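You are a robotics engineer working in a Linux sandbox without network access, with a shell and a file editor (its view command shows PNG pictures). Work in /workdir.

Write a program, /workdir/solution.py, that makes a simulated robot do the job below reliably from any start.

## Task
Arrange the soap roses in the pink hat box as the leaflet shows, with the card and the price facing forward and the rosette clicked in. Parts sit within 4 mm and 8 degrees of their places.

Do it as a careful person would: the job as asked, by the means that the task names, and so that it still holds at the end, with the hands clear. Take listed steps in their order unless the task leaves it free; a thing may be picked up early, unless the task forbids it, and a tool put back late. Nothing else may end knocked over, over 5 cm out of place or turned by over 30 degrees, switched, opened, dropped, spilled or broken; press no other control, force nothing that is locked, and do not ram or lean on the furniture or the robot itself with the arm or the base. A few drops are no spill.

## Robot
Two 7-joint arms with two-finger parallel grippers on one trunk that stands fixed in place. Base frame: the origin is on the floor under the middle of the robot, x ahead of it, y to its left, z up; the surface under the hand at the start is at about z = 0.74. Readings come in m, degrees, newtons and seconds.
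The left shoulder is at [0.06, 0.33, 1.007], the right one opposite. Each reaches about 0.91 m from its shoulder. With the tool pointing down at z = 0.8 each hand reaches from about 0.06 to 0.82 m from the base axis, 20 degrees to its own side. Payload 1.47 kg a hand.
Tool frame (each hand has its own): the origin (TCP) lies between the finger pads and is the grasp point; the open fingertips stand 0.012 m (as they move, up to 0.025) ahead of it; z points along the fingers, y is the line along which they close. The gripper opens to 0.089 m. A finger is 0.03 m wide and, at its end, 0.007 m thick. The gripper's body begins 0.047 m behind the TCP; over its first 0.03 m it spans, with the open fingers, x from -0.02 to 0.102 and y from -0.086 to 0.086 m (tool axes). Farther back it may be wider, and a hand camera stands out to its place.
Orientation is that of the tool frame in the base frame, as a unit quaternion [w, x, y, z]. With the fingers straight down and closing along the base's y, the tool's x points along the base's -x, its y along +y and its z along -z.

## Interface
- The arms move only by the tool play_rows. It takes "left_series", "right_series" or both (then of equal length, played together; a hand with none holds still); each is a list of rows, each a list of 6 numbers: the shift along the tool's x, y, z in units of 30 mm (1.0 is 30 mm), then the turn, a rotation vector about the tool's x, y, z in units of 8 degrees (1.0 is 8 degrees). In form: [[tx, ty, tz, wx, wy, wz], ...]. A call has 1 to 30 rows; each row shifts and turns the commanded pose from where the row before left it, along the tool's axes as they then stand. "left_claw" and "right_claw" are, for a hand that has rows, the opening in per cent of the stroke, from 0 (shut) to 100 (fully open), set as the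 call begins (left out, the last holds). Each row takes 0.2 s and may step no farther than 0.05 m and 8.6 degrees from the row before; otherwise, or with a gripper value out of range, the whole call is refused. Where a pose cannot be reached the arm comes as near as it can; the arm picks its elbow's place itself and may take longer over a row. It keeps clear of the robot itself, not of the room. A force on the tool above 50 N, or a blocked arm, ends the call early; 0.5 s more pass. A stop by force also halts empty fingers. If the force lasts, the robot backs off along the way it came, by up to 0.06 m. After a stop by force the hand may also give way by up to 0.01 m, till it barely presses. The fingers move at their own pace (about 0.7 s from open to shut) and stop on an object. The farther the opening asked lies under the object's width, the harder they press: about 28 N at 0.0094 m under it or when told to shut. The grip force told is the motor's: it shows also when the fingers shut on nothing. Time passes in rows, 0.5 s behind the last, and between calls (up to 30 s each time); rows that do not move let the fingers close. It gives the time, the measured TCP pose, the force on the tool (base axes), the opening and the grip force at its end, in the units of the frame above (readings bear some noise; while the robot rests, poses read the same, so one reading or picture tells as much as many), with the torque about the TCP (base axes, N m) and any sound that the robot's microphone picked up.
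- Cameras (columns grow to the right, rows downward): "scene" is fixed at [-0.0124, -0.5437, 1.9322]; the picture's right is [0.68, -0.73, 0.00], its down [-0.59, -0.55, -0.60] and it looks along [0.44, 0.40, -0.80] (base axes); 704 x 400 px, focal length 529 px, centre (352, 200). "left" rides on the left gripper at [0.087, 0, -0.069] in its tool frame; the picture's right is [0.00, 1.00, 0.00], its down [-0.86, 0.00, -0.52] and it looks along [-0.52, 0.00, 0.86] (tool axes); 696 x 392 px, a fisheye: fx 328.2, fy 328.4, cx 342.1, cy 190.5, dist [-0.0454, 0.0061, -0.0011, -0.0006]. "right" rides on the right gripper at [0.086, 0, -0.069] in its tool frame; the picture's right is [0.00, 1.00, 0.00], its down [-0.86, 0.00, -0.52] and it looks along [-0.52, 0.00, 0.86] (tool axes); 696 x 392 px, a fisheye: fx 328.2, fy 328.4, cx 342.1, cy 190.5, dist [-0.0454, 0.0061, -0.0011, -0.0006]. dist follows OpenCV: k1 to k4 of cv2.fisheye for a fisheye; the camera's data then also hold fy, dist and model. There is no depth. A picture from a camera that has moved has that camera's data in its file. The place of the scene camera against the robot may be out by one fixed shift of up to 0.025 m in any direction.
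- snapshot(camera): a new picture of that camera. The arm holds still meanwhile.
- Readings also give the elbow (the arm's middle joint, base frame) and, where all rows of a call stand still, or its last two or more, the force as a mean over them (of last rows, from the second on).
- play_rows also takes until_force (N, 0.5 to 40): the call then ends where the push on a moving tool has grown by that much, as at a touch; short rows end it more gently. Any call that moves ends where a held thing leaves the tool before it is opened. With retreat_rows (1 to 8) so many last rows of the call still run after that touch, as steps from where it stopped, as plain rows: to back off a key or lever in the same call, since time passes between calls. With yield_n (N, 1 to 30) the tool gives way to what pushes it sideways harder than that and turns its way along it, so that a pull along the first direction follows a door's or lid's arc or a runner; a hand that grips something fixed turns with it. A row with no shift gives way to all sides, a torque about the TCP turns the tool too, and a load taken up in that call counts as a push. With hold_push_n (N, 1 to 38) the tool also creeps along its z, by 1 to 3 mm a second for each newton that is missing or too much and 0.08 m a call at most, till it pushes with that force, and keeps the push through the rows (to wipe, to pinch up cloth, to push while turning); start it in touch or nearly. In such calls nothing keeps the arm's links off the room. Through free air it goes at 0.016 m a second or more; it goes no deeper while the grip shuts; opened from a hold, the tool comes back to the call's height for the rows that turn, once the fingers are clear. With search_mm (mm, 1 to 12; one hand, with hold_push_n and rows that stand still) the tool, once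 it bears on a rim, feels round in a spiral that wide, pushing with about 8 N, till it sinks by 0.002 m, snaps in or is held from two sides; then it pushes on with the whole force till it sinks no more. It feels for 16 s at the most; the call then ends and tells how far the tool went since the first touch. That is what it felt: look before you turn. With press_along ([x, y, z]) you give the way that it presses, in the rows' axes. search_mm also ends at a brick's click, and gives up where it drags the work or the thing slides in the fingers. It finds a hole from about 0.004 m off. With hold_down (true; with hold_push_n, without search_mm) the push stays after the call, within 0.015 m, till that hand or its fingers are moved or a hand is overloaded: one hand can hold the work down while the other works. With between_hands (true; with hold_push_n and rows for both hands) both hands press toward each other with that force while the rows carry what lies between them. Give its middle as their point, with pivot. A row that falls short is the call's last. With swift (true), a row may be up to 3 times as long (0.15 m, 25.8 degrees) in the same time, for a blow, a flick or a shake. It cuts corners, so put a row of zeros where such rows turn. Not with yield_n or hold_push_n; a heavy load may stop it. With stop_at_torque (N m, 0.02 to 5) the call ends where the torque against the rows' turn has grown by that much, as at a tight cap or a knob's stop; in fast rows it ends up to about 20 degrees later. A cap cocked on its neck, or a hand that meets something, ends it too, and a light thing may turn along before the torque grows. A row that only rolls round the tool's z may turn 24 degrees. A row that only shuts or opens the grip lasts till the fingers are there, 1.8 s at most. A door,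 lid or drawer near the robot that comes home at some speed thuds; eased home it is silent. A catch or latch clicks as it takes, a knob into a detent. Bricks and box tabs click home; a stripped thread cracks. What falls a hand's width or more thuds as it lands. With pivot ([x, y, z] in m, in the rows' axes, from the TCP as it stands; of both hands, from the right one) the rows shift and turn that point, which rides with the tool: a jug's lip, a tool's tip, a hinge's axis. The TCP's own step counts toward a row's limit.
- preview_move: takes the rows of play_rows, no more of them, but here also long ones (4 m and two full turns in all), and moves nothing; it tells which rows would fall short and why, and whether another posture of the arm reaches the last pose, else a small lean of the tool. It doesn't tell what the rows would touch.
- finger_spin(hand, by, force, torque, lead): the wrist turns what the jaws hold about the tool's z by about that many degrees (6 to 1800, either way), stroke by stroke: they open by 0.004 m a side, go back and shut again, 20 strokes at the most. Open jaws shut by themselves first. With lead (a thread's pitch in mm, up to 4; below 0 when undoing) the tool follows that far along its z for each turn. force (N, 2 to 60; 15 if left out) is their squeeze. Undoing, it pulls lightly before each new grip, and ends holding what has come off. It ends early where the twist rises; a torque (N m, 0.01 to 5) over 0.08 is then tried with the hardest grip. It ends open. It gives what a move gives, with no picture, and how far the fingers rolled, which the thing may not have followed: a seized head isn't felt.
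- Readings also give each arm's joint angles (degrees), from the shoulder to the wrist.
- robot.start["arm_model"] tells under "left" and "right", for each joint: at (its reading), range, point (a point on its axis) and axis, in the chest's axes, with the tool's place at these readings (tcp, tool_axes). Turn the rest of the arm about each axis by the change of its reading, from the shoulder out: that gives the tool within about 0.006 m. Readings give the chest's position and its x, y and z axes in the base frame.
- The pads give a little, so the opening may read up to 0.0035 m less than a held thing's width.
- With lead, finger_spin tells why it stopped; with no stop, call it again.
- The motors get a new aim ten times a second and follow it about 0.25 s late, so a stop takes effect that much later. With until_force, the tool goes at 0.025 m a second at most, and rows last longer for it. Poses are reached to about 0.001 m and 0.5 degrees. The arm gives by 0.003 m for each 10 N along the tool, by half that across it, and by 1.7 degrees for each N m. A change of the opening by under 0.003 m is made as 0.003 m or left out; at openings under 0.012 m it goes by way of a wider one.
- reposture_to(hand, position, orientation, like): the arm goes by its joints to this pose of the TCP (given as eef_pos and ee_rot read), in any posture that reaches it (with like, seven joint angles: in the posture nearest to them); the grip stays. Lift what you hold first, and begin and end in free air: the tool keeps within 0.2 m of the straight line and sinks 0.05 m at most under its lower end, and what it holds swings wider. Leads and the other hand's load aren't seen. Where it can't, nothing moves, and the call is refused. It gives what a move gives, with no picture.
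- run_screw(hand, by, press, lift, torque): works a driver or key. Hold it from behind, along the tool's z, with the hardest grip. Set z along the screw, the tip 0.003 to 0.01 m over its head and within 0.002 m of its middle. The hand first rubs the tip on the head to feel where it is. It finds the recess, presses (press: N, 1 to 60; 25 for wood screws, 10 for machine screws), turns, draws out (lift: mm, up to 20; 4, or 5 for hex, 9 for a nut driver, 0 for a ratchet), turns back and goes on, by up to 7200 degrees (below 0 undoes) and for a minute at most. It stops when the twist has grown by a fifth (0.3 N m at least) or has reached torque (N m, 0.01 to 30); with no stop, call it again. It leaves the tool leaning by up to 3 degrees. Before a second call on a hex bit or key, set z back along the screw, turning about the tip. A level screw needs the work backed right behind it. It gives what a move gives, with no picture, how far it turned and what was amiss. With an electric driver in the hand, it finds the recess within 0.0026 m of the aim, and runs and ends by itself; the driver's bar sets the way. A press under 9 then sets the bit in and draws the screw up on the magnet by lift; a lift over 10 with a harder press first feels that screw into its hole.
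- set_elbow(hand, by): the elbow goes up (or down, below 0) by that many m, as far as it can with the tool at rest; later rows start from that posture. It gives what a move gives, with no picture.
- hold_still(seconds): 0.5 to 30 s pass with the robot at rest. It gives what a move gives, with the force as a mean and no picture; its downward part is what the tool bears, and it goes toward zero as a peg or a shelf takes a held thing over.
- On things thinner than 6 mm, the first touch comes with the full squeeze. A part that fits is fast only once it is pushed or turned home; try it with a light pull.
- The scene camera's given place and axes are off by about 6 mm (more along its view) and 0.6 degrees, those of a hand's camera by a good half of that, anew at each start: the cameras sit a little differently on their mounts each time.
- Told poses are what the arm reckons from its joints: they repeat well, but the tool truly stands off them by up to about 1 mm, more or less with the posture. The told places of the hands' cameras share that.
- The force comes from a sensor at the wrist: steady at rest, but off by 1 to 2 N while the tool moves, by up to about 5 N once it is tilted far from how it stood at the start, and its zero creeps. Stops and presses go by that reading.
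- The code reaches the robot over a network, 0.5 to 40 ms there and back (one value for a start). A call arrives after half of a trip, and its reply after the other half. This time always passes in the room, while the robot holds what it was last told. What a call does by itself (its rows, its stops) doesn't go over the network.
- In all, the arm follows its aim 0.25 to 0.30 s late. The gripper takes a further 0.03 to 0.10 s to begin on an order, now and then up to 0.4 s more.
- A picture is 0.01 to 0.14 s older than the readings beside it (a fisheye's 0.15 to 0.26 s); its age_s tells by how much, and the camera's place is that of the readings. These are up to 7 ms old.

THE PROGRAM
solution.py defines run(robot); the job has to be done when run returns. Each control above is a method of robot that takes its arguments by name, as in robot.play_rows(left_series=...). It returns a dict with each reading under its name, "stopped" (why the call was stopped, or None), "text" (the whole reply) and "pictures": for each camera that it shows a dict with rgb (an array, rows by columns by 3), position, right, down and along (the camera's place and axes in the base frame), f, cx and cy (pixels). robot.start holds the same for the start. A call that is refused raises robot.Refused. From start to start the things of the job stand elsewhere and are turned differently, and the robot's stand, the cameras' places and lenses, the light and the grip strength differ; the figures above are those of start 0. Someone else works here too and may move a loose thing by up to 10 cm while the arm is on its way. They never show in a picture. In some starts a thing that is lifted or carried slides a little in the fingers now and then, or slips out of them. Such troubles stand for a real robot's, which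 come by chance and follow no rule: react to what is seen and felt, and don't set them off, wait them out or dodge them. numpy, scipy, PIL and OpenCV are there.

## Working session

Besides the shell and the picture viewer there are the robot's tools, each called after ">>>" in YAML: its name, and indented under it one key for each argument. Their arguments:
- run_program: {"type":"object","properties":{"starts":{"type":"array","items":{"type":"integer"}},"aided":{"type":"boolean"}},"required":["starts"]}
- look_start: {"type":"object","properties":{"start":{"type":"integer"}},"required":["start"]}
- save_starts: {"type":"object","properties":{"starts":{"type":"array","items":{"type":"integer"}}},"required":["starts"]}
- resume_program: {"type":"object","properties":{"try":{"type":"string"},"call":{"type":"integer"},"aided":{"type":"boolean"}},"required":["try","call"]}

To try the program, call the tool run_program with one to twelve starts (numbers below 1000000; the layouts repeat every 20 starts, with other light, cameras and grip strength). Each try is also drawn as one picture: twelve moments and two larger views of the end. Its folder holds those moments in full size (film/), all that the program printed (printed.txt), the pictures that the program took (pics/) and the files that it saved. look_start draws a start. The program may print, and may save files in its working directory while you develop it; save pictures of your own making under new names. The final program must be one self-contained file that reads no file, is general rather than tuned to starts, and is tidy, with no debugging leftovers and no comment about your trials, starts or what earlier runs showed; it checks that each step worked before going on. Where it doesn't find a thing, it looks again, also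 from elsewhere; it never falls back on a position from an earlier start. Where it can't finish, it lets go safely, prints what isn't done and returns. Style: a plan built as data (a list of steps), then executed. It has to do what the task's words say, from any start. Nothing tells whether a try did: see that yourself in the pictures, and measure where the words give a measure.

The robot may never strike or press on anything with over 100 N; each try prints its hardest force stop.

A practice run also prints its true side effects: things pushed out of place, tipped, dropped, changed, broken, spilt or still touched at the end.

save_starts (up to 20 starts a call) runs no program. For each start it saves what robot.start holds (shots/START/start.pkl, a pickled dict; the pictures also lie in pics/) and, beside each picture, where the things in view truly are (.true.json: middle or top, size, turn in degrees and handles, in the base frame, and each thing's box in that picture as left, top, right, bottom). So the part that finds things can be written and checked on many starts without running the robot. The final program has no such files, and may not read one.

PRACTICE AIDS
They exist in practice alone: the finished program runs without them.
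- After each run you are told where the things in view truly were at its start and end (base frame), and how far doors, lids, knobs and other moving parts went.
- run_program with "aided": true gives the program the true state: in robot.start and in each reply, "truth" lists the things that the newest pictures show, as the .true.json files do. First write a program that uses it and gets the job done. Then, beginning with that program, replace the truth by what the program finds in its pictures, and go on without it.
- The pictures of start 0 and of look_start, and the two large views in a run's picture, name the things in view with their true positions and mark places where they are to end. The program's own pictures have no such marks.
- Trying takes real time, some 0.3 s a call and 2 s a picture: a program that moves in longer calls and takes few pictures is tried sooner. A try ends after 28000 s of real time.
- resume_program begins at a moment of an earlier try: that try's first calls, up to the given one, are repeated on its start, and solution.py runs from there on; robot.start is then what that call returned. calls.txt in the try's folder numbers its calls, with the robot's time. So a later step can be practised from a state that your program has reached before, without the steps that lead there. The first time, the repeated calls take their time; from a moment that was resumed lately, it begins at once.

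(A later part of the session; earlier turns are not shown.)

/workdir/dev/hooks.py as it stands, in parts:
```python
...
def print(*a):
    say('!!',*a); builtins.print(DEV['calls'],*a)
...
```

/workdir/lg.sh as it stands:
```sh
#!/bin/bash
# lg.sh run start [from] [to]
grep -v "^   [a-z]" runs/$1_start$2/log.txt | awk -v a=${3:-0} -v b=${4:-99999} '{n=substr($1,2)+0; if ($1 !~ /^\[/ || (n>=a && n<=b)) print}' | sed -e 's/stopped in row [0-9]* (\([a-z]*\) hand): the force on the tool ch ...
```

```bash
cd /workdir; cat src/60_grips.py src/90_plan.py src/40_scene.py src/32_loose.py
```

```text
# ---------------------------------------------------------------- grips and places

@dataclass
class Grip:
    """A way to hold a thing. The holds are tool poses in its frame; a roll turns them about its z axis.

    Where the pads turn the thing as they shut, sits gives the holds that it ends in.
    """
    holds: np.ndarray
    costs: np.ndarray
    rolls: np.ndarray
    part: str
    opened: float
    shut: float
    feels: tuple
    loose: float
    sits: np.ndarray = None


def grip(part, way, points, depths, flips, leans, rolls, twists=None, **openings):
    """The fingers come this way and reach so deep beyond one of the points; later choices cost more."""
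    sits, holds, costs = [], [], []
    for (i, point), (j, depth), (k, flip), lean in itertools.product(enumerate(points), enumerate(depths), enumerate(flips), leans):
        for twist in twists or [0]:
            sits.append(frame(point, way @ turn(Z, flip) @ turn(Y, lean)) @ frame((depth - reach(openings['shut'])) * Z))
            holds.append(sits[-1] @ frame(R=turn(Z, twist)))
            costs.append(0.4 * (i + j) + 0.1 * min(k, 1) + (lean / 22) ** 2 + abs(twist) / 7)
    return Grip(np.array(holds), np.array(costs), rolls, part, sits=twists and np.array(sits), **openings)


BY_KEY = grip('key', axes(-Z, Y), [[0.0017, 0, 0.0025]], [0], [0, 180], [0, -15, 15], spins(5),
              opened=0.05, shut=0.0, feels=(0.028, 0.038), loose=0.05)
# The rosette's post as it stands in the socket, between the corners of the fingers, which pass between its disc and the box.
BY_POST = grip('post', turn(Y, -15), [[-0.0095, 0, -0.002]], [0], [0, 180], [0], spins(1),
               opened=0.02, shut=0.0, feels=(0.004, 0.013), loose=0.02)

# The grips by which things are put in.
LAST_GRIPS = {
    'riser': grip('tube', axes(-Z, X), [0.008 * Z], [0], [0], [0, -15, 15], spins(24),
                  opened=0.036, shut=0.009, feels=(0.0096, 0.019), loose=0.036),
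    'rose': grip('head', np.eye(3), [-0.023 * Z], [0], [0], [0, -10, 10, -20, 20, -30, 30, -40, 40], spins(24),
                 opened=0.056, shut=0.033, feels=(0.036, 0.046), loose=0.048),
    'rosette': grip('rim', np.eye(3), [[0.025, 0, -0.0055]], [0.009], [180, 0], [0, -10, 10], spins(1),
                    opened=0.058, shut=0.024, feels=(0.025, 0.05), loose=0.058),
    'price': grip('plate', axes(Z, Y), [0.001 * Z], [0, -0.004, -0.007], [0, 180], [0, -15, 15], spins(1),
                  opened=0.016, shut=0.0, feels=(0.0006, 0.005), loose=0.012),
    'card': grip('faces', axes(Z, Y), [-0.002 * Z], [0, -0.005, -0.009], [0, 180], [0, -15, 15, -30, 30], spins(1),
                 opened=0.016, shut=0.0, feels=(0.0006, 0.005), loose=0.012),
}

# The grips by which lying things are picked up for the other hand; the twisted ones serve where room is short.
FIRST_GRIPS = {
    'rose': [grip('stem', axes(-X, Z), [0.021 * Z, 0.028 * Z], [0.009, 0.006, 0.0035], [0, 180], [0, -15, 15, -30, 30], spins(24), [0],
                  opened=0.016, shut=0.0, feels=(0.002, 0.009), loose=0.024),
             grip('stem', axes(-X, Z), [0.026 * Z], [0.006, 0.0035], [0, 180], [0, -15, 15], spins(24), [-20, 20, -40, 40],
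                  opened=0.04, shut=0.0, feels=(0.002, 0.009), loose=0.024)],
    'rosette': [grip('post', axes(X, Z), [0.003 * Z], [0.011, 0.007], [0, 180], [0, -15, 15, -30, 30], spins(30)[[0, 1, -1]], [0],
                     opened=0.026, shut=0.0, feels=(0.004, 0.013), loose=0.022),
                grip('post', axes(X, Z), [0.003 * Z], [0.008], [0, 180], [0, -15, 15], spins(18)[[0, 1, -1]], [-20, 20, -40, 40],
                     opened=0.046, shut=0.0, feels=(0.004, 0.013), loose=0.022)],
}

# The grips by which a thing that lies badly is moved to a free spot.
ASIDE_GRIPS = {
    'rose': [grip('cheeks', axes(-X, Z), [-0.023 * Z], [0.005], [0, 180], [0, -15, 15, -30, 30], spins(24),
                  opened=0.052, shut=0.033, feels=(0.035, 0.046), loose=0.052),
             grip('tip', axes(-Z, X), [0.03 * Z], [0.006], [0], [0, -20, 20, -40, 40], spins(24),
                  opened=0.02, shut=0.0, feels=(0.002, 0.009), loose=0.02)],
    'rosette': [grip('edge', axes(X, Z), [[0.023, 0, -0.0055]], [0.004, 0.001], range(0, 360, 15), [0, -20, 20], spins(1),
                     opened=0.06, shut=0.024, feels=(0.025, 0.05), loose=0.06)],
}

# A sheet that lies flat is pressed on with the lowest corners of the fingertips: the tool's poses about the point pressed.
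PRESS_WIDTH, PRESS_LEANS = 0.016, np.array([0, -15, 15, -30, 30, -45, 45])
PRESSES = np.concatenate([spins(12) @ frame(R=axes(-Z, X) @ turn(Y, lean)) @ frame([0.015 * np.sign(lean), 0, -reach(PRESS_WIDTH)])
                          for lean in PRESS_LEANS])
PRESS_POINTS = {'price': 0.016 * Z, 'card': 0.011 * Z}


@dataclass
class Seating:
    """Heights over its seat at which a thing hovers, meets its opening, is surely in and is let go.

    It fits in so many turns. With rest, it is moved so far the way it leans, to lie against its hole's rim.
    Its opening is felt for within the given distance and with the given force.
    """
    hover: float
    meets: float
    inside: float
    drop: float
    turns: int = 1
    rest: float = 0.0
    search: float = 0.0026
    force: float = 6.0


@dataclass(eq=False)
class Place:
    """Where a thing belongs, in the frame of the box or of the riser."""
    kind: str
    base: str
    pose: np.ndarray
    seating: Seating
    colour: str = ''

    def takes(self, thing):
        return (thing.kind, thing.colour) == (self.kind, self.colour)


def standing(point):
    return frame(point, axes(-Z, X))


def leaning(hole, depth, slope):
    """A rose in this hole. It leans outward a little, which leaves room for its neighbours."""
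    up = unit(Z + slope * unit(hole))
    return frame(hole - depth * Z + 0.041 * up, axes(-up, X))


ON_KEY = Place('riser', 'box', frame(RISER_HEIGHT * Z), Seating(0.06, 0.010, 0.013, 0.006, 5))
IN_SOCKET = Place('rosette', 'box', standing(SOCKET + 0.006 * Z), Seating(0.07, 0.017, 0.007, 0.002))
IN_POCKET = Place('price', 'box', standing(POCKET + 0.035 * Z), Seating(0.07, 0.023, 0.010, -0.002, search=0.0016, force=4.0))
IN_FOAM = [Place('rose', 'box', leaning(hole, 0.024, 0.06), Seating(0.10, 0.024, 0.017, 0.010, 24), ('pink', 'cream')[k % 2])
           for k, hole in enumerate(OUTER_HOLES)]
IN_RISER = [Place('rose', 'riser', leaning(hole, 0.018, 0.08), Seating(0.10, 0.018, 0.010, -0.005, 24, 0.002), 'red')
            for hole in INNER_HOLES]
IN_TUBE = Place('card', 'riser', standing(0.097 * Z), Seating(0.10, 0.030, 0.015, -0.003))
# ---------------------------------------------------------------- the plan

TRIES, MOST_MISHAPS = 6, 30


@dataclass(eq=False)
class Step:
    """Stages are taken in their order; within a stage a step that fails is put off behind the others."""
    stage: int
    name: str
    action: object
    place: Place = None


def far_first(places):
    return sorted(enumerate(places, 1), key=lambda numbered: numbered[1].pose[0, 3])


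PLAN = [
    Step(0, 'look over the bench', Job.survey),
    Step(1, 'turn the box to the front', Job.face_box),
    Step(2, 'riser on the key', Job.put, ON_KEY),
    Step(3, 'rosette in its socket', Job.put, IN_SOCKET),
    Step(4, 'rosette clicked in', Job.click_in),
    Step(5, 'price in its pocket', Job.put, IN_POCKET),
    *[Step(6, f'{place.colour} rose in outer hole {k}', Job.put, place) for k, place in far_first(IN_FOAM)],
    *[Step(7, f'red rose in inner hole {k}', Job.put, place) for k, place in far_first(IN_RISER)],
    Step(8, 'card in the tube', Job.put, IN_TUBE),
    Step(9, 'hands clear', Job.finish),
]


def run(robot):
    job = Job(robot, [step.place for step in PLAN if step.place])
    finished, failures, shaken = set(), Counter(), False

    def is_done(step):
        return job.filling(step.place) if step.place else step in finished

    def is_due(step):
        if step.action == Job.survey or step.action == Job.finish:
            return failures[step] < TRIES
        has_base = job.box and (not step.place or step.place.base == 'box' or job.seated_riser)
        return has_base and failures[step] < TRIES and failures.total() < MOST_MISHAPS

    def urgency(step):
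        in_hand = job.holder and step.place and step.place.takes(job.holder.load)
        return step.stage, not in_hand, failures[step]

    while due := [step for step in PLAN if not is_done(step) and is_due(step)]:
        step = min(due, key=urgency)
        try:
            if shaken and step.action not in (Job.survey, Job.finish):
                job.recover(step.place)
            step.action(job, *[step.place] if step.place else [])
            finished.add(step)
            shaken = False
        except (Mishap, robot.Refused) as mishap:
            print(f'{step.name}: {mishap}')
            failures[step] += 1
            shaken = True
    for step in PLAN:
        if not is_done(step):
            print('not done:', step.name)
# ---------------------------------------------------------------- the bench

CELL, FAR = 0.006, 0.08


class Scene:
    """The known things, and the heights of all the rest on the bench."""

    def __init__(self):
        self.things, self.boards, self.wall, self.edge = [], [], 0.585, 0.0
        self.floor = table_grid(TABLE, CELL)
        self.set_heights(np.clip(1.8 * (self.floor[..., 0] - 0.76), 0.13, 0.3))

    def forget(self, thing):
        self.things = [other for other in self.things if other is not thing or other.kind == 'box']

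    def set_heights(self, heights):
        free = np.arange(68) * CELL >= (heights * (self.floor[..., 0] > 0.25))[..., None]
        self.field = ((ndimage.distance_transform_edt(free) - 0.5) * CELL).astype(np.float32)

    def learn_heights(self, pictures):
        """Finds the left wall and the front edge and carves away what shows bare table; tall things lean back like the leaflet."""
        ahead = np.arange(0.165, 0.26, 0.0005)
        light = vote(pictures, 'lit', grid(ahead, np.arange(-0.43, -0.15, 0.01), [TABLE])).reshape(len(ahead), -1).mean(1)
        self.edge = ahead[ndimage.gaussian_filter1d(light, 4, order=1).argmax()]
        across = np.arange(0.5, 0.7, 0.002)
        wood = vote(pictures, 'warm', grid(np.arange(0.3, 0.7, 0.02), across, [TABLE])).reshape(-1, len(across)).mean(0)
        self.wall = across[np.cumsum(wood - 0.5).argmax()]
        solid = emptiness(pictures, self.floor + 0.008 * Z) < 0.7
        for part in [part for thing in self.things for part in thing.solids]:
            solid &= part.distance(self.floor + (part.pose[2, 3] - TABLE) * Z) > 0.014
        solid &= (self.floor[..., 0] > 0.25) & (self.floor[..., 1] < self.wall - 0.03)
        solid = ndimage.binary_opening(solid, np.ones((3, 3)))
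        labels, count = ndimage.label(solid)
        heights = np.zeros(solid.shape)
        for z in np.arange(0.016, 0.2, 0.008):
            heights[solid] = z
            solid[solid] = emptiness(pictures, self.floor[solid] + z * Z) < 0.7
        heights = ndimage.grey_closing(np.minimum(heights, 0.11), 5)
        for label in np.unique(labels[solid]):
            if (solid & (labels == label)).sum() > 30:
                behind = np.cumsum(np.maximum.accumulate(labels == label, 0), 0) * CELL
                heights = np.maximum(heights, np.minimum(1.8 * behind, 0.3))
                if behind.any(0).sum() * CELL > 0.3:
                    slope = 1.8 * (behind.max(1, keepdims=True) + CELL)
                    heights = np.where(behind > 0, np.minimum(heights, slope), heights)
        self.set_heights(heights)

    def distance(self, points, ignore=()):
        """How far each point is from everything but the ignored things, as far as that is near."""
        cells = (points - self.floor[0, 0]).T / CELL
        gaps = np.min([ndimage.map_coordinates(self.field, cells, order=1, mode='nearest'),
                       np.maximum(points[:, 2] - TABLE, self.edge - points[:, 0]), self.wall - points[:, 1]], 0)
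        for part in self.boards + [part for thing in self.things if thing not in ignore for part in thing.solids]:
            near = np.flatnonzero(cdist(points, part.pose[None, :3, 3])[:, 0] < norm(np.array(part.half)) + FAR)
            gaps[near] = np.minimum(gaps[near], part.distance(points[near]))
        return gaps

    def level(self, point):
        """The height of the bench or of a board's plate under the point."""
        return TABLE + 0.008 * any(part.distance(np.r_[point[:2], TABLE]) < 0.005 for part in self.boards)

    def way(self, start, goal, ignore):
        """Points that lead from the start toward the goal, with as much room as may be from what rises over the start's level."""
        step, steps = 0.01, np.hypot(*np.mgrid[-1:2, -1:2])
        points = table_grid(start[2] + 0.03, step)
        free = self.distance(points.reshape(-1, 3), ignore).reshape(points.shape[:2]) > 0.026
        free &= (points[..., 0] > self.edge + 0.02) & (points[..., 1] > goal[1] - 0.04)
        toll = 20 * ramp(ndimage.distance_transform_edt(free) * step, 0.04, 0) ** 2
        rest = np.where(norm((points - goal)[..., :2]) < step, 0.0, 1e6)
        for _ in range(150):
            rest = np.minimum(rest, ndimage.grey_erosion(rest, structure=-steps) + toll)
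        way = [start]
        while norm((way[-1] - goal)[:2]) > 2 * step and len(way) < 100:
            gaps = norm((points - way[-1])[..., :2]) / step
            way.append(points.reshape(-1, 3)[np.where(gaps < 2.5, rest + 0.9 * gaps, np.inf).argmin()] - 0.03 * Z)
        return np.array([*way, np.r_[goal[:2], start[2]]])
def emptiness(pictures, points):
    """0 to 1: how surely some picture shows the bare table through the points."""
    best = np.zeros(points.shape[:-1], np.float32)
    for picture in pictures:
        sight = points - picture.eye
        behind = picture.eye + sight * ((TABLE - picture.eye[2]) / np.minimum(sight[..., 2:], -1e-3))
        on_table = (behind[..., 0] > 0.2) & (behind[..., 0] < 0.98) & (np.abs(behind[..., 1] + 0.1) < 0.69)
        best = np.maximum(best, picture.read(picture.bare, points) * on_table)
    return best


def blobs(pictures, colour, z, radius):
    """The middles of round patches of this colour at this height, with their scores."""
    step = 0.004
    points = table_grid(z, step)
    shade = vote(pictures, colour, points)
    score = spread(shade, disc(0.7 * radius / step)) - 0.8 * spread(shade, disc(1.6 * radius / step, 1.25 * radius / step))
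    return [(points[cell], score[cell]) for cell in peaks(score, 0.3, 1.2 * radius / step)]


def head_near(pictures, colour, guess):
    """The middle of a rose's head near the guess, at whatever height, and how well the pictures agree on it."""
    steps = np.arange(-0.021, 0.022, 0.003)
    points = grid(guess[0] + steps, guess[1] + steps, TABLE + np.arange(0.016, 0.1, 0.003))
    scores = []
    for picture in pictures:
        radius, shade = 0.018 * picture.focal[0] / norm(guess - picture.eye), picture.map(colour)
        inside = spread(np.maximum(shade, 0.6 * picture.map('stem')), disc(0.9 * radius))
        scores.append(picture.read(inside - 0.6 * spread(shade, disc(1.4 * radius, 1.1 * radius)), points))
    best = np.argmax(np.sum(scores, 0) - 0.08 * ramp(np.abs(points[:, 2] - TABLE - 0.02), 0, 0.02))
    return points[best], np.median(np.array(scores)[:, best])


def stem_from(pictures, head):
    """The pose of the rose with this head that shows most stem, and how much."""
    ways = sphere(5000)
    ways = ways[head[2] + 0.062 * ways[:, 2] > TABLE]
    stems = head + np.r_[0.022:0.063:0.004, 0.069, 0.074][:, None] * ways[:, None]
    scores = []
    for picture in pictures:
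        shade = picture.map('stem')
        ridges = picture.read(cv2.GaussianBlur(shade, (0, 0), 1.0) - cv2.morphologyEx(shade, cv2.MORPH_OPEN, disc(10)), stems)
        scores.append(ridges[:, :-2].mean(1) - 0.15 * ridges[:, -2:].mean(1))
    best = np.sum(scores, 0).argmax()
    return frame(head + 0.025 * ways[best], axes(ways[best], Z + 1e-3 * X)), np.median(np.array(scores)[:, best])


def lying_rose(pictures, colour, guess):
    head, roundness = head_near(pictures, colour, guess)
    pose, stem = stem_from(pictures, head)
    free = 0.5 + 0.5 * emptiness(pictures, head + ring(0.035, 12)).mean()
    return Thing('rose', pose, colour, max(roundness, 0) * ramp(stem, 0.05, 0.5) * free)


def find_roses(pictures, colour):
    guesses = []
    for head, _ in blobs(pictures, colour, TABLE + 0.022, 0.019) + blobs(pictures, colour, TABLE + 0.05, 0.019):
        if all(norm((head - other)[:2]) > 0.015 for other in guesses):
            guesses.append(head)
    found = [lying_rose(views, colour, head) for head in guesses if (views := nearest_views(pictures, head, 4))]
    for head, score in blobs(pictures, colour, TABLE + 0.075, 0.019):
        inside, beside, under = [emptiness(pictures, head + ring(r, 12, z)).mean() for r, z in ((0.01, 0), (0.03, 0), (0.014, -0.036))]
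        found.append(Thing('rose', frame(head - 0.026 * Z, axes(-Z, X)), colour, (score + 1 - inside) / 2 * beside * under))
    return found


def find_rosette(pictures):
    found = []
    for middle, score in blobs(pictures, 'satin', TABLE + 0.02, 0.023):
        score *= vote(pictures, 'pink', middle + ring(0.012, 12)).mean() * emptiness(pictures, middle + ring(0.04, 12)).mean()
        if score > 0.2 and (views := nearest_views(pictures, middle, 4)):
            score *= 1 - 0.8 * ramp(stem_from(views, middle)[1], 0.2, 0.5)
        found.append(Thing('rosette', frame(middle + 0.022 * Z, axes(X, -Z)), score=score))
    return found


def find_sheets(pictures, kind, z, width):
    """The upright sheets of paper with this width and their middle at this height."""
    step = 0.0025
    points, fronts = table_grid(z, step), heading(np.arange(90, 270, 10.0))
    shade, cells = vote(pictures, 'paper', points), level_grid(0, width, step)
    scores = []
    for front in fronts:
        ahead, aside = np.abs(cells @ front), np.abs(cells @ np.cross(Z, front)) / width
        scores.append(spread(shade, (ahead < 0.002) & (aside < 0.45))
                      - spread(shade, (np.abs(ahead - 0.01) < 0.003) & (aside < 0.45))
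                      - spread(shade, (ahead < 0.002) & (np.abs(aside - 0.72) < 0.15)) / 2)
    best, way = np.max(scores, 0), np.argmax(scores, 0)
    found = []
    for cell in peaks(best, 0.25, 0.02 / step):
        pose = frame(points[cell], axes(-Z, fronts[way[cell]]))
        face = grid([0], np.array([-0.35, 0, 0.35]) * width, [-0.008, 0, 0.008])
        beside = np.r_[face + 0.02 * X, face - 0.02 * X, face - 0.035 * Z]
        score = best[cell] * emptiness(pictures, carry(pose, beside)).mean() ** 2
        found.append(Thing(kind, pose, score=score * vote(pictures, 'paper', carry(pose, face)).mean()))
    return found


def lying_sheet(pictures, kind, middle):
    """The sheet that lies or leans with its face near this point."""
    def best(starts, slack, step, rounds):
        sights = [Sight(Thing(kind, start).coats, pictures, start @ offset, step=step) for start in starts]
        fits = [(sight.fit(start @ offset, slack, start, rounds), sight) for start, sight in zip(starts, sights)]
        return max(fits, key=lambda fit: fit[1].score(fit[0][None])[0])

    offset = frame(-0.012 * Z if kind == 'price' else 0 * Z)
    pose, _ = best([frame(middle, axes(way, Z)) for way in ring(1, 8)], [0.005, 0.004, 0.004, 0.2, 0.1, 0.05], 0.001, 10)
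    pose, sight = best([pose @ inverse(offset) @ frame(R=turn(X, by)) for by in (0, 180)], [0.003] * 3 + [0.08] * 3, 0.0005, 20)
    shown, other = [sight.sums(layer, pose[None])[:, 0].sum() for layer in ('shown', 'other')]
    alone = 1 - vote(pictures, 'white', carry(pose @ SOLIDS[kind][0].pose, ring(0.048, 16)[:, ::-1])).mean()
    white = vote(pictures, 'white', carry(pose, level_grid(0, 0.016, 0.002)[..., ::-1])).mean()
    lowest = min(carry(pose, body)[:, 2].min() for coat in sight.coats for body in coat.bodies)
    rests = -0.015 < lowest - TABLE < 0.05 and (pose[0, 3] > 0.24 or abs(pose[2, 3] - TABLE) < 0.008 and abs(pose[2, 0]) > 0.95)
    signs = [ramp(shown / (shown + other + 1), 0.75, 0.9), ramp(shown / len(pictures), 600, 1100), ramp(alone, 0.5, 0.9),
             ramp(white, 0.25, 0.45), ramp(abs(pose[2, 0]), 0.3, 0.7), rests]
    return Thing(kind, pose, score=0.6 * np.prod(signs))


def find_lying_sheets(pictures, kind):
    guesses = []
    for middle, _ in sorted(blobs(pictures, 'white', TABLE + 0.004, 0.024) + blobs(pictures, 'white', TABLE + 0.025, 0.024), key=lambda blob: -blob[1]):
        around = middle * [1, 1, 0] + ring(0.06, 16, TABLE)
        on_bench = (vote(pictures, 'wood', around) * (around[:, 0] > 0.19)).mean() > 0.3 and middle[0] < 0.76 and abs(middle[1]) < 0.54
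        if on_bench and all(norm((middle - other)[:2]) > 0.03 for other in guesses):
            guesses.append(middle)
    return [lying_sheet(views, kind, middle) for middle in guesses if (views := nearest_views(pictures, middle, 3))]


def find_boards(pictures, standing):
    """The bodies of the wooden boards, found by their holes and by the things that stand in them."""
    step = 0.002
    points = table_grid(TABLE + RACKS - 0.002, step)
    spots = cv2.dilate(vote(pictures, 'hole', points).astype(np.float32), disc(1))
    for thing in standing:
        spots = np.maximum(spots, ramp(norm((points - thing.at)[..., :2]), 0.01, 0.003))
    bodies = []
    for holes, parts in BOARDS:
        turns = [turn(Z, degrees) for degrees in range(-15, 16)]
        scores = (gather(spots, holes @ R.T, step) for R in turns)
        best, cell, k = max((score.max(), score.argmax(), k) for k, score in enumerate(scores))
        if best > 0.4 * len(holes):
            pose = frame(np.r_[points.reshape(-1, 3)[cell, :2], TABLE], turns[k])
            bodies += [Solid(pose @ part.pose, part.half) for part in parts]
            spots = spots * (bodies[-len(parts)].distance(points) > RACKS)
    return bodies
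```

```bash
cd /workdir; sed -n 350,412p src/70_job.py; cat dev/hooks.py; cat dev/e_sheets.py
```

```text
        return self.holder

    def plan_offer(self, giver, grip):
        """Where the giver holds its thing out aslant, so that the other hand can take it from above."""
        held = inverse(giver.held_at)
        options = grid([0.39, 0.45], [0.08, 0.2, -0.02], [0.94, 1.0], [50, 70], [0, -30, 30], [0, -30, 30])
        poses = np.array([frame([x, y * giver.side, z], axes(turn(Z, swing) @ turn(X, slope * giver.side) @ -Z, -Z)
                                @ turn(Z, roll - azimuth(held[:3, 2]))) for x, y, z, slope, swing, roll in options])
        costs = np.abs(options - options[0]) @ [4, 4, 6, 0.01, 0.015, 0.015]
        costs += 2 * (norm((poses[:, :3, 3] - self.box.at)[:, :2]) < BOX_RADIUS + 0.05)
        paths = np.stack([poses @ held, poses @ held @ frame(-0.06 * Z)], 1)
        for _ in range(10):
            offer = giver.choose(paths, costs, [(giver.balls(), 0.03), (giver.balls(), 0.015)])
            if offer is None:
                break
            with giver.as_if(offer):
                move = self.plan_take(giver.other, giver.load, grip)
            if move:
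                return offer
            costs += 3 * np.exp(-(apart(poses, poses[offer.option]) / 25) ** 2)
        return None

    def hand_over(self, giver, grip):
        thing, taker = giver.load, giver.other
        taker.park()
        offer = giver.attain(lambda: self.plan_offer(giver, grip), f'hold out the {thing.name}')
        wishes = [0.7 * side * giver.pose[:3, 1] - Z for side in (1, -1)]
        pictures = [taker.view(thing.solids[0].pose[:3, 3], wishes, self.plan_take(taker, thing, grip), [thing])]
        if thing.kind == 'rosette':
            taker.attain(lambda: self.plan_take(taker, thing, grip), f'take the {thing.name}')
            taker.claw(grip.opened)
            pictures.append(taker.look())
        elif Sight(thing.coats, pictures, thing.pose).match(thing.pose).min() < 0.75:
            # The rose may have slid or swung in the fingers.
            pictures.append(taker.view(thing.solids[0].pose[:3, 3], wishes, self.plan_take(taker, thing, grip), [thing], unlike=pictures[0]))
            sight = Sight(replace(thing, held='', pose=np.eye(4)).coats, pictures, thing.pose, margin=0.035)
            thing.pose = sight.fit(thing.pose, np.array(HELD_SLACK['stem']) * [4, 1, 4, 1, 7, 1], giver.pads)
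        self.locate(thing, pictures)
        self.close_on(taker, thing, grip)
        giver.let_go()
        giver.slide(offer.poses[1])
        giver.park()

    # ---- putting in

    def inspect(self, arm, swing):
        """Two pictures of the held thing that the other hand's camera takes from the side."""
        kind, front = arm.load.kind, self.box.pose[:3, 0]
        target = carry(arm.load.pose, (0.06 if kind == 'card' else 0.02) * Z)
        if kind == 'price':
            # White paper shows best with the foam behind it.
            wishes = [turn(Z, swing / 3 + by * arm.side) @ -front - 0.95 * Z for by in (35, -35, 145, -145)]
            pictures = [arm.other.view(target, wishes[:1])]
            pictures.append(arm.other.view(target, wishes, unlike=pictures[0]))
        else:
            sides = [side * unit(arm.pose[:3, 1] * [1, 1, 0]) for side in (1, -1)]
            firsts = ring(1, 12) if kind != 'rosette' and not swing else [turn(Z, swing + by) @ side for side in sides for by in (-25, 25)]
            pictures = [arm.other.view(target, np.array(firsts) - 0.45 * Z)]
            first = unit((target - pictures[0].eye) * [1, 1, 0])
            pictures.append(arm.other.view(target, [turn(Z, by) @ first - 0.45 * Z for by in (-90, -75, 75, 90)], unlike=pictures[0]))
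        arm.other.park()
        return pictures


# ================= dev hooks
import time, pickle, traceback, builtins, json
_tl=open('truth.txt','w')
np.set_printoptions(precision=4,suppress=True,linewidth=220)
DEV=dict(n=0,calls=0,t=0,t0=time.time(),truth=[],rt=0.0,job=None,pics=[],first=0)
_log=open('log.txt','w')
def say(*a):
    builtins.print('[%d %.0fs %.0fr]'%(DEV['calls'],DEV['t'],time.time()-DEV['t0']),*a,file=_log,flush=True)
def print(*a):
    say('!!',*a); builtins.print(DEV['calls'],*a)
class Spy:
    def __init__(s,r): s.r=r; s.start=r.start; s.Refused=r.Refused
    def __getattr__(s,k):
        def f(**a):
            t0=time.time()
            try: r=getattr(s.r,k)(**a)
            except s.Refused as e: say('REFUSED',k,str(e)[:100],{q:np.round(v,3).tolist() if q!='hand' else v for q,v in a.items() if 'series' not in q},DEV.get(a.get('hand'))); raise
            finally: DEV['calls']+=1; DEV['rt']+=time.time()-t0
            DEV['t']=r.get('t',DEV['t'])
            for h in ('left','right'): DEV[h]=r.get(h+'_joint angles',DEV.get(h))
            if r.get('truth'): DEV['truth']=r['truth']; _tl.write(json.dumps([DEV['calls'],DEV['t'],r['truth']],default=list)+'\n'); _tl.flush()
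            DEV['box']=next((t for t in r.get('truth') or [] if t['name']=='pink hat box'),DEV.get('box'))
            for q in r:
                if 'leant' in q: say('!! LEANT',q)
            if r.get('stopped') or r.get('heard'): say('  stop:',k,str(r.get('stopped')).split(': ')[-1][:40],r.get('heard'),r.get('left_wrist_force'),r.get('right_wrist_force'))
            return r
        return f
def _wrap(cls,name,after=None,before=None):
    f=getattr(cls,name)
    def g(s,*a,**k):
        if before: before(s,*a,**k)
        r=f(s,*a,**k)
        if after: after(s,r,*a,**k)
        return r
    setattr(cls,name,g)
def _overlay(S,pose):
    out=[]
    for p in S.patches:
        im=np.ascontiguousarray(p.picture.read(p.picture.rgb,p.points)[:,:,::-1]); g=np.clip(p.gain[0]*127+128,0,255).astype(np.uint8); two=[]
        for im in (np.clip(im*1.3,0,255).astype(np.uint8),cv2.cvtColor(g,cv2.COLOR_GRAY2BGR)):
            for coat,col in list(zip(S.coats,((255,255,0),(0,255,255),(255,0,0))))[::-1]:
                for b in coat.bodies: cv2.polylines(im,[cv2.convexHull(np.round(p.project(pose[None],b)[0]*16).astype(np.int32))],True,col,1,cv2.LINE_AA,4)
            two.append(im)
        out.append(np.vstack(two))
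    return np.hstack(out)
def _err(p):
    if not DEV['truth']: return ''
    t=min(DEV['truth'],key=lambda t:norm(np.array(t['centre'])-p)); return 'true-est %s %s'%(t['name'],((np.array(t['centre'])-p)*1000).round(1))
_wrap(Scene,'learn_heights',lambda s,r,*a: say('  wall',s.wall))
def _fit(s,r,pose,slack,about=None,rounds=22):
    if rounds<21: return
    d=inverse(pose)@r; DEV['n']+=1; name='fit_%04d_%d.jpg'%(DEV['calls'],DEV['n'])
    say('  fit',name,s.coats[-1].colour,'at',r[:3,3],'moved',(d[:3,3]*1000).round(1),np.degrees(Rotation.from_matrix(d[:3,:3]).as_rotvec()).round(1),'match',s.match(r).T.round(2).tolist(),_err(r[:3,3]))
    cv2.imwrite(name,_overlay(s,r))
    if DEV.get('keep'): pickle.dump(dict(pics=[_pic(p.picture) for p in s.patches],pose=r,start=pose,about=about,slack=slack,colours=[c.colour for c in s.coats]),open(name[:-4]+'.pkl','wb'))
def _pic(p):
    q=object.__new__(Picture); d={k:v for k,v in p.__dict__.items() if k in ('opening','told','focal','centre','lens','size')}
    return dict(d,png=cv2.imencode('.png',p.rgb)[1],offset=p.camera.offset,shift=p.camera.shift,wood=p.camera.wood)
_wrap(Sight,'fit',_fit)
def _slide(s,r,target,guard=None,pace=1):
    if r>0.002 or pace<.01: say('  slide',s.name,guard,'to',target[:3,3],'short %.1f'%(r*1000),'ang %.1f'%apart(s.pose,target))
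_wrap(Arm,'slide',_slide)
_wrap(Arm,'claw',lambda s,r,w: abs(s.width-w)>.0006 and say('  claw',s.name,w,s.width))
def _swing(s,r,goal,pose=None):
    e=s.kinematics.forward(np.array([s.q,goal]))[2][:,3]
    if not r or norm(e[0]-e[1])>.12 or abs(s.q[6]-goal[6])>.7: say('  swing off',s.name,r,np.degrees(s.q-goal).round(),'elbow',(e[0]-e[1]).round(2),'q',np.degrees(s.q).round())
_wrap(Arm,'swing',_swing)
_wrap(Job,'plan_transfer',lambda s,r,place,things: say('PLAN',place.kind,place.colour,place.pose[:2,3],r and (r.thing.at,'up' if r.thing.upright else 'lying',r.arm.name,r.grip.part,r.grip.opened,round(r.cost,1))))
_wrap(Job,'measure_box',lambda s,r,*a,**k: say('  box',r[1:],((r[0][:3,3]-s.box.at)*1000).round(1),'%.2f'%wrap(azimuth(r[0][:3,0])-azimuth(s.box.pose[:3,0]))))
_wrap(Job,'take_stock',lambda s,r,*a,**k: say('STOCK',*['\n   %s %s %.2f %s'%(t.name,t.at.round(3),t.score,'^'*bool(t.upright)) for t in s.scene.things if not t.place]))
_wrap(Job,'track_box',lambda s,r,*a,**k: say('  TRACK',r,s.box.at,'%.1f'%azimuth(s.box.pose[:3,0])))
_wrap(Job,'shows',lambda s,r,t,p: (not r or t.kind!='rose') and say('  shows',t.name,len(p),r,t.at))
_wrap(Job,'set_down',None,lambda s,arm: say('SETDOWN',arm.name,arm.load.name))
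_wrap(Job,'feel_in',lambda s,r,arm,place,tool: say('  feel',r,'f',arm.force,'h %.1f'%((arm.pose[2,3]-tool[2,3])*1000)))
_wrap(Job,'drag',lambda s,r,arm,sheet,way,swing: say('  dragged to',sheet.at,'az %.0f'%azimuth(sheet.pose[:3,2]),'f',arm.force),
      lambda s,arm,sheet,way,swing: say('DRAG',sheet.name,sheet.at,'az %.0f tilt %.0f'%(azimuth(sheet.pose[:3,2]),angle(sheet.pose[:3,0],Z)),'level %.3f'%way[0,2],'swing %.0f'%swing,'via',way[::4,:2].round(2).tolist(),_err(sheet.at)))
_wrap(Job,'shove',None,lambda s,t: say('SHOVE',t.name,t.at))
_wrap(Scene,'learn_heights',lambda s,r,*a: say('  edge',s.edge))
def _drops(rule):
    """rule(thing, grip part, random) -> number of moves after which it is dropped, or None"""
    st=dict(left=None,rng=None)
    def armed(s,r,arm,thing,grip):
        st['rng']=st['rng'] or np.random.default_rng(int(abs(arm.robot.start['left_eef_pos'][0])*1e4)+DEV.get('seed',0)+int(arm.robot.start['pictures']['left']['f']*100))
        st['left']=rule(thing,grip.part,st['rng']); st['arm']=arm
    def moved(s,r,*a,**k):
        if st['left'] is not None and s is st['arm'] and s.load and not s.other.load:
            st['left']-=1
            if st['left']<=0:
                st['left']=None; say('DROP',s.load.name,s.load.at); w=s.asked
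                s.robot.play_rows(**{s.name+'_series':[[0]*6],s.name+'_claw':100*s.grip.loose/STROKE+15})
                s.note(s.robot.play_rows(**{s.name+'_series':[[0]*6],s.name+'_claw':100*w/STROKE}))
    _wrap(Job,'close_on',armed); _wrap(Arm,'play',moved); _wrap(Arm,'reposture',moved)
def _audit(s):
    if s.holder or not s.box or DEV.get('audited'): return
    DEV['audited']=1
    try:
        arm=s.nearest_arm(s.box.at); arm.other.park(); f,l=s.box.pose[:3,0],s.box.pose[:3,1]
        P=[arm.view(s.box.at+.06*Z+.04*f,[-.8*f+.3*l-Z],distance=.24),arm.view(s.box.at+.06*Z+.03*f,[-Z],distance=.26)]
        cv2.imwrite('audit.jpg',np.vstack([p.rgb[:,130:570,::-1] for p in P]))
        say('AUDIT box az %.0f'%azimuth(f))
    except Mishap as e: say('audit',e)
PLAN.insert(-1,Step(8.5,'audit',_audit))
_cal=calibrate
def calibrate(*a):
    r=_cal(*a); say('CAL',r,a[0].offset[:3,3]*1000); return r
_run=run
def run(robot):
    try: _run(Spy(robot))
    except Exception: print(traceback.format_exc())
    import resource; print('end: sim %.0f s, real %.0f s, of it robot %.0f s, %d MB'%(DEV['t'],time.time()-DEV['t0'],DEV['rt'],resource.getrusage(resource.RUSAGE_SELF).ru_maxrss//1024))
PLAN=[p for p in PLAN if p.stage not in (3,4,6,7)]
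_n=Counter()
def _rule(t,part,rng):
    _n[t.kind]+=1
    if t.kind in SHEETS and _n[t.kind]==1: return int(rng.integers(1,3))
_drops(_rule)
```

```bash
cd /workdir; ./lg.sh 036 103 600 1400 | grep -E "DRAG|dragged|!!" | cut -c1-230 | head -70
```

```text
[602 1028s 1110r] DRAG card [ 0.3865 -0.1495 0.7416] az -111 tilt 2 level 0.740 swing 60 via [[0.38, -0.16], [0.34, -0.24], [0.3, -0.32], [0.26, -0.4], [0.25, -0.47]] true-est red soap rose [ 28.5 164.5 17.4]
[608 1052s 1125r] dragged to [ 0.3156 -0.2664 0.7416] az -51 f [0.3 0.2 0.2]
[614 1058s 1136r] DRAG card [ 0.3156 -0.2648 0.7422] az -49 tilt 1 level 0.740 swing 59 via [[0.32, -0.27], [0.28, -0.35], [0.25, -0.43]] true-est pink soap rose [ 127.4 -124.2 16.8]
[619 1080s 1149r] dragged to [ 0.2801 -0.3255 0.7422] az -19 f [ 0.5 -0.2 0.3]
[625 1085s 1160r] DRAG card [ 0.2812 -0.3173 0.7425] az 160 tilt 1 level 0.740 swing -60 via [[0.27, -0.31], [0.25, -0.39], [0.25, -0.47]] true-est pink soap rose [161.8 -71.7 16.5]
[633 1113s 1177r] dragged to [ 0.2519 -0.4487 0.7425] az 100 f [1.3 0.1 0.7]
[639 1118s 1188r] DRAG card [ 0.2598 -0.4431 0.743 ] az 103 tilt 1 level 0.740 swing -60 via [[0.26, -0.43]] true-est pink soap rose [183.2 54.1 16. ]
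[644 1141s 1203r] dragged to [ 0.2405 -0.4749 0.743 ] az 43 f [ 0.9 -0.1 0.4]
[650 1147s 1214r] DRAG card [ 0.2469 -0.4701 0.7434] az 78 tilt 1 level 0.740 swing -60 via [[0.25, -0.46]] true-est pink soap rose [196.1 81.1 15.6]
[658 1176s 1232r] dragged to [ 0.2382 -0.4709 0.7434] az 18 f [ 1.2 -0.2 0.7]
[658 1176s 1232r] !! card in the tube: the card does not come to the edge
[745 1313s 1374r] DRAG card [ 0.2398 -0.47 0.7423] az -106 tilt 1 level 0.740 swing 60 via [[0.24, -0.48]] true-est pink soap rose [203.2 81. 16.7]
[751 1337s 1390r] dragged to [ 0.241 -0.4596 0.7423] az -46 f [0.3 0.1 0.5]
[758 1344s 1402r] DRAG card [ 0.2491 -0.4595 0.7429] az 104 tilt 1 level 0.740 swing -60 via [[0.25, -0.45]] true-est pink soap rose [193.9 70.5 16.1]
[766 1372s 1419r] dragged to [ 0.2408 -0.4752 0.7429] az 44 f [ 1.3 -0.1 0.2]
[772 1379s 1443r] DRAG card [ 0.2434 -0.4708 0.7428] az 95 tilt 3 level 0.740 swing -60 via [[0.24, -0.46]] true-est pink soap rose [199.6 81.8 16.2]
[777 1412s 1463r] dragged to [ 0.2396 -0.4738 0.7428] az 35 f [ 0.9 -0.4 0.5]
[784 1420s 1484r] DRAG card [ 0.2416 -0.4718 0.7426] az 92 tilt 3 level 0.740 swing -60 via [[0.24, -0.46]] true-est pink soap rose [201.4 82.8 16.4]
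[789 1451s 1503r] dragged to [ 0.2393 -0.4734 0.7426] az 32 f [ 0.8 -0.3 0.3]
[795 1457s 1525r] DRAG card [ 0.2403 -0.4728 0.7426] az 91 tilt 3 level 0.740 swing -60 via [[0.24, -0.46]] true-est pink soap rose [202.7 83.8 16.4]
[800 1488s 1543r] dragged to [ 0.2392 -0.4731 0.7426] az 31 f [ 0.8 -0.3 0.2]
[810 1502s 1568r] DRAG card [ 0.239 -0.473 0.7432] az 90 tilt 3 level 0.740 swing -60 via [[0.24, -0.46]] true-est pink soap rose [204. 84. 15.8]
[819 1541s 1592r] dragged to [ 0.2391 -0.4729 0.7432] az 30 f [ 1.1 -0.2 0.5]
[825 1547s 1615r] DRAG card [ 0.2383 -0.4732 0.7428] az 88 tilt 3 level 0.740 swing -60 via [[0.24, -0.46]] true-est pink soap rose [204.7 84.2 16.2]
[830 1580s 1637r] dragged to [ 0.2389 -0.4727 0.7428] az 28 f [ 1. -0.5 0.1]
[840 1594s 1662r] DRAG card [ 0.239 -0.4741 0.7427] az 87 tilt 1 level 0.740 swing -60 via [[0.24, -0.46]] true-est pink soap rose [204. 85.1 16.3]
[849 1633s 1684r] dragged to [ 0.2388 -0.4724 0.7427] az 27 f [ 1.6 -0.1 0.4]
[855 1639s 1709r] DRAG card [ 0.2374 -0.4742 0.7426] az 85 tilt 2 level 0.740 swing -60 via [[0.24, -0.46]] true-est pink soap rose [205.6 85.2 16.4]
[860 1674s 1728r] dragged to [ 0.2386 -0.4721 0.7426] az 25 f [1.5 0.1 0.4]
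[870 1688s 1753r] DRAG card [ 0.2381 -0.4737 0.7428] az 85 tilt 2 level 0.740 swing -60 via [[0.24, -0.46]] true-est pink soap rose [204.9 84.7 16.2]
[879 1727s 1775r] dragged to [ 0.2386 -0.4721 0.7428] az 25 f [2. 0.1 1. ]
[889 1741s 1799r] DRAG card [ 0.2377 -0.474 0.7428] az 83 tilt 2 level 0.740 swing -60 via [[0.24, -0.46]] true-est pink soap rose [205.3 85. 16.2]
[898 1778s 1824r] dragged to [ 0.2385 -0.4718 0.7428] az 23 f [ 1.2 -0.4 0.7]
[908 1792s 1849r] DRAG card [ 0.2376 -0.4741 0.743 ] az 80 tilt 1 level 0.740 swing -60 via [[0.24, -0.46]] true-est pink soap rose [205.4 85.1 16. ]
[917 1829s 1874r] dragged to [ 0.2383 -0.4713 0.743 ] az 20 f [1.6 0. 0.5]
[927 1843s 1898r] DRAG card [ 0.2369 -0.4729 0.7429] az 78 tilt 2 level 0.740 swing -60 via [[0.24, -0.46]] true-est pink soap rose [206.1 83.9 16.1]
[936 1882s 1920r] dragged to [ 0.2382 -0.471 0.7429] az 18 f [ 1.2 0.2 -0.4]
[942 1888s 1942r] DRAG card [ 0.2367 -0.4732 0.7427] az 77 tilt 2 level 0.740 swing -60 via [[0.24, -0.46]] true-est pink soap rose [206.3 84.2 16.3]
[947 1920s 1960r] dragged to [ 0.2381 -0.4707 0.7427] az 17 f [ 1.1 -0.4 0.3]
[947 1920s 1960r] !! card in the tube: the card does not come to the edge
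[1035 2055s 2107r] DRAG card [ 0.2367 -0.4722 0.7423] az -103 tilt 1 level 0.740 swing 60 via [[0.23, -0.48]] true-est pink soap rose [206.3 83.2 16.7]
[1041 2078s 2121r] dragged to [ 0.2405 -0.46 0.7423] az -43 f [ 0.5 -0.4 0.1]
[1048 2085s 2130r] DRAG card [ 0.2478 -0.4598 0.7434] az 110 tilt 1 level 0.740 swing -60 via [[0.24, -0.45]] true-est pink soap rose [195.2 70.8 15.6]
[1056 2112s 2148r] dragged to [ 0.2415 -0.4759 0.7434] az 50 f [1.7 0.1 0.2]
[1062 2118s 2170r] DRAG card [ 0.2437 -0.4689 0.7424] az 102 tilt 3 level 0.740 swing -60 via [[0.24, -0.46]] true-est pink soap rose [199.3 79.9 16.6]
[1067 2150s 2195r] dragged to [ 0.2404 -0.4748 0.7424] az 42 f [ 1.3 -0.1 -0.2]
[1073 2156s 2218r] DRAG card [ 0.2416 -0.4711 0.7424] az 98 tilt 3 level 0.740 swing -60 via [[0.24, -0.46]] true-est pink soap rose [201.4 82.1 16.6]
[1078 2188s 2242r] dragged to [ 0.24 -0.4743 0.7424] az 38 f [ 1.4 -0.1 0.5]
[1084 2194s 2263r] DRAG card [ 0.241 -0.4731 0.7426] az 95 tilt 4 level 0.740 swing -60 via [[0.24, -0.46]] true-est pink soap rose [202. 84.1 16.4]
[1089 2224s 2289r] dragged to [ 0.2397 -0.4739 0.7426] az 35 f [ 1.5 -0.1 0.9]
[1095 2230s 2312r] DRAG card [ 0.2398 -0.4733 0.7423] az 94 tilt 3 level 0.740 swing -60 via [[0.24, -0.46]] true-est pink soap rose [203.2 84.3 16.7]
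[1100 2261s 2338r] dragged to [ 0.2395 -0.4736 0.7423] az 34 f [ 1.4 -0.2 0.4]
[1106 2267s 2360r] DRAG card [ 0.2393 -0.4735 0.7426] az 91 tilt 5 level 0.740 swing -60 via [[0.24, -0.46]] true-est pink soap rose [203.7 84.5 16.4]
[1111 2299s 2388r] dragged to [ 0.2392 -0.4731 0.7426] az 31 f [ 1.3 -0.3 0.3]
[1117 2305s 2412r] DRAG card [ 0.239 -0.4727 0.7428] az 89 tilt 3 level 0.740 swing -60 via [[0.24, -0.46]] true-est pink soap rose [204. 83.7 16.2]
[1122 2336s 2441r] dragged to [ 0.239 -0.4728 0.7428] az 29 f [ 1.6 -0.9 0.4]
[1132 2350s 2470r] DRAG card [ 0.2388 -0.4729 0.7428] az 87 tilt 1 level 0.740 swing -60 via [[0.24, -0.46]] true-est pink soap rose [204.2 83.9 16.2]
[1141 2389s 2503r] dragged to [ 0.2388 -0.4724 0.7428] az 27 f [ 1.4 -0.5 0.7]
[1151 2403s 2531r] DRAG card [ 0.238 -0.4737 0.7426] az 85 tilt 2 level 0.740 swing -60 via [[0.24, -0.46]] true-est pink soap rose [205. 84.7 16.4]
[1160 2442s 2564r] dragged to [ 0.2386 -0.4721 0.7426] az 25 f [0.6 0. 0.8]
[1170 2456s 2591r] DRAG card [ 0.2373 -0.4743 0.7427] az 81 tilt 2 level 0.740 swing -60 via [[0.24, -0.46]] true-est pink soap rose [205.7 85.3 16.3]
[1179 2495s 2618r] dragged to [ 0.2383 -0.4714 0.7427] az 21 f [ 0.9 -0.3 1.3]
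[1189 2508s 2644r] DRAG card [ 0.2369 -0.4737 0.743 ] az 77 tilt 1 level 0.740 swing -60 via [[0.24, -0.46]] true-est pink soap rose [206.1 84.7 16. ]
[1198 2547s 2674r] dragged to [ 0.2381 -0.4708 0.743 ] az 17 f [ 1.5 -0.7 0.7]
[1204 2553s 2696r] DRAG card [ 0.2358 -0.473 0.7426] az 75 tilt 2 level 0.740 swing -60 via [[0.24, -0.46]] true-est pink soap rose [207.2 84. 16.4]
[1209 2584s 2720r] dragged to [ 0.238 -0.4703 0.7426] az 15 f [ 1.3 -0.5 0.6]
[1215 2590s 2745r] DRAG card [ 0.2359 -0.4735 0.7426] az 71 tilt 2 level 0.740 swing -60 via [[0.24, -0.46]] true-est pink soap rose [207.1 84.5 16.4]
[1220 2624s 2772r] dragged to [ 0.2378 -0.4695 0.7426] az 11 f [ 1.5 -0.7 1. ]
[1220 2624s 2772r] !! card in the tube: the card does not come to the edge
[1311 2765s 2943r] !! not done: card in the tube
```

```bash
cd /workdir; ls runs/036_start103 | grep -E "fit_0(8|9)" | head -5; ls runs/036_start103/pics | sed -n 150,175p; ls runs/036_start103/film
```

```text
fit_0810_699.jpg
fit_0810_700.jpg
fit_0810_701.jpg
fit_0810_702.jpg
fit_0810_703.jpg
1274_right.png
1277_right.json
1277_right.png
1285_right.json
1285_right.png
1288_right.json
1288_right.png
1301_left.json
1301_left.png
1304_left.json
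1304_left.png
1307_left.json
1307_left.png
1310_left.json
1310_left.png
1313_left.json
1313_left.png
1316_left.json
1316_left.png
1321_right.json
1321_right.png
1324_right.json
1324_right.png
1327_right.json
1327_right.png
1330_right.json
00_0s.png
01_74s.png
02_124s.png
03_241s.png
04_373s.png
05_708s.png
06_883s.png
07_1217s.png
08_1527s.png
09_2114s.png
10_2473s.png
11_2765s.png
```

```bash
cd /workdir; ls runs/036_start103/pics | grep -E "^(8[0-9][0-9]|08[0-9][0-9])_.*png"; python -c "
import cv2,numpy as np,glob
f=sorted(glob.glob('runs/036_start103/pics/8[0-3]?_right.png'))
print(f)
a=[cv2.imread(x) for x in f[:4]]
while len(a)<4: a.append(a[-1])
cv2.imwrite('v/a.png',np.vstack([np.hstack(a[:2]),np.hstack(a[2:4])]))
"
```

```text
803_right.png
806_right.png
816_right.png
819_right.png
831_right.png
834_right.png
843_right.png
846_right.png
855_right.png
858_right.png
866_right.png
873_right.png
886_right.png
889_right.png
897_right.png
['runs/036_start103/pics/803_right.png', 'runs/036_start103/pics/806_right.png', 'runs/036_start103/pics/816_right.png', 'runs/036_start103/pics/819_right.png', 'runs/036_start103/pics/831_right.png', 'runs/036_start103/pics/834_right.png']
```

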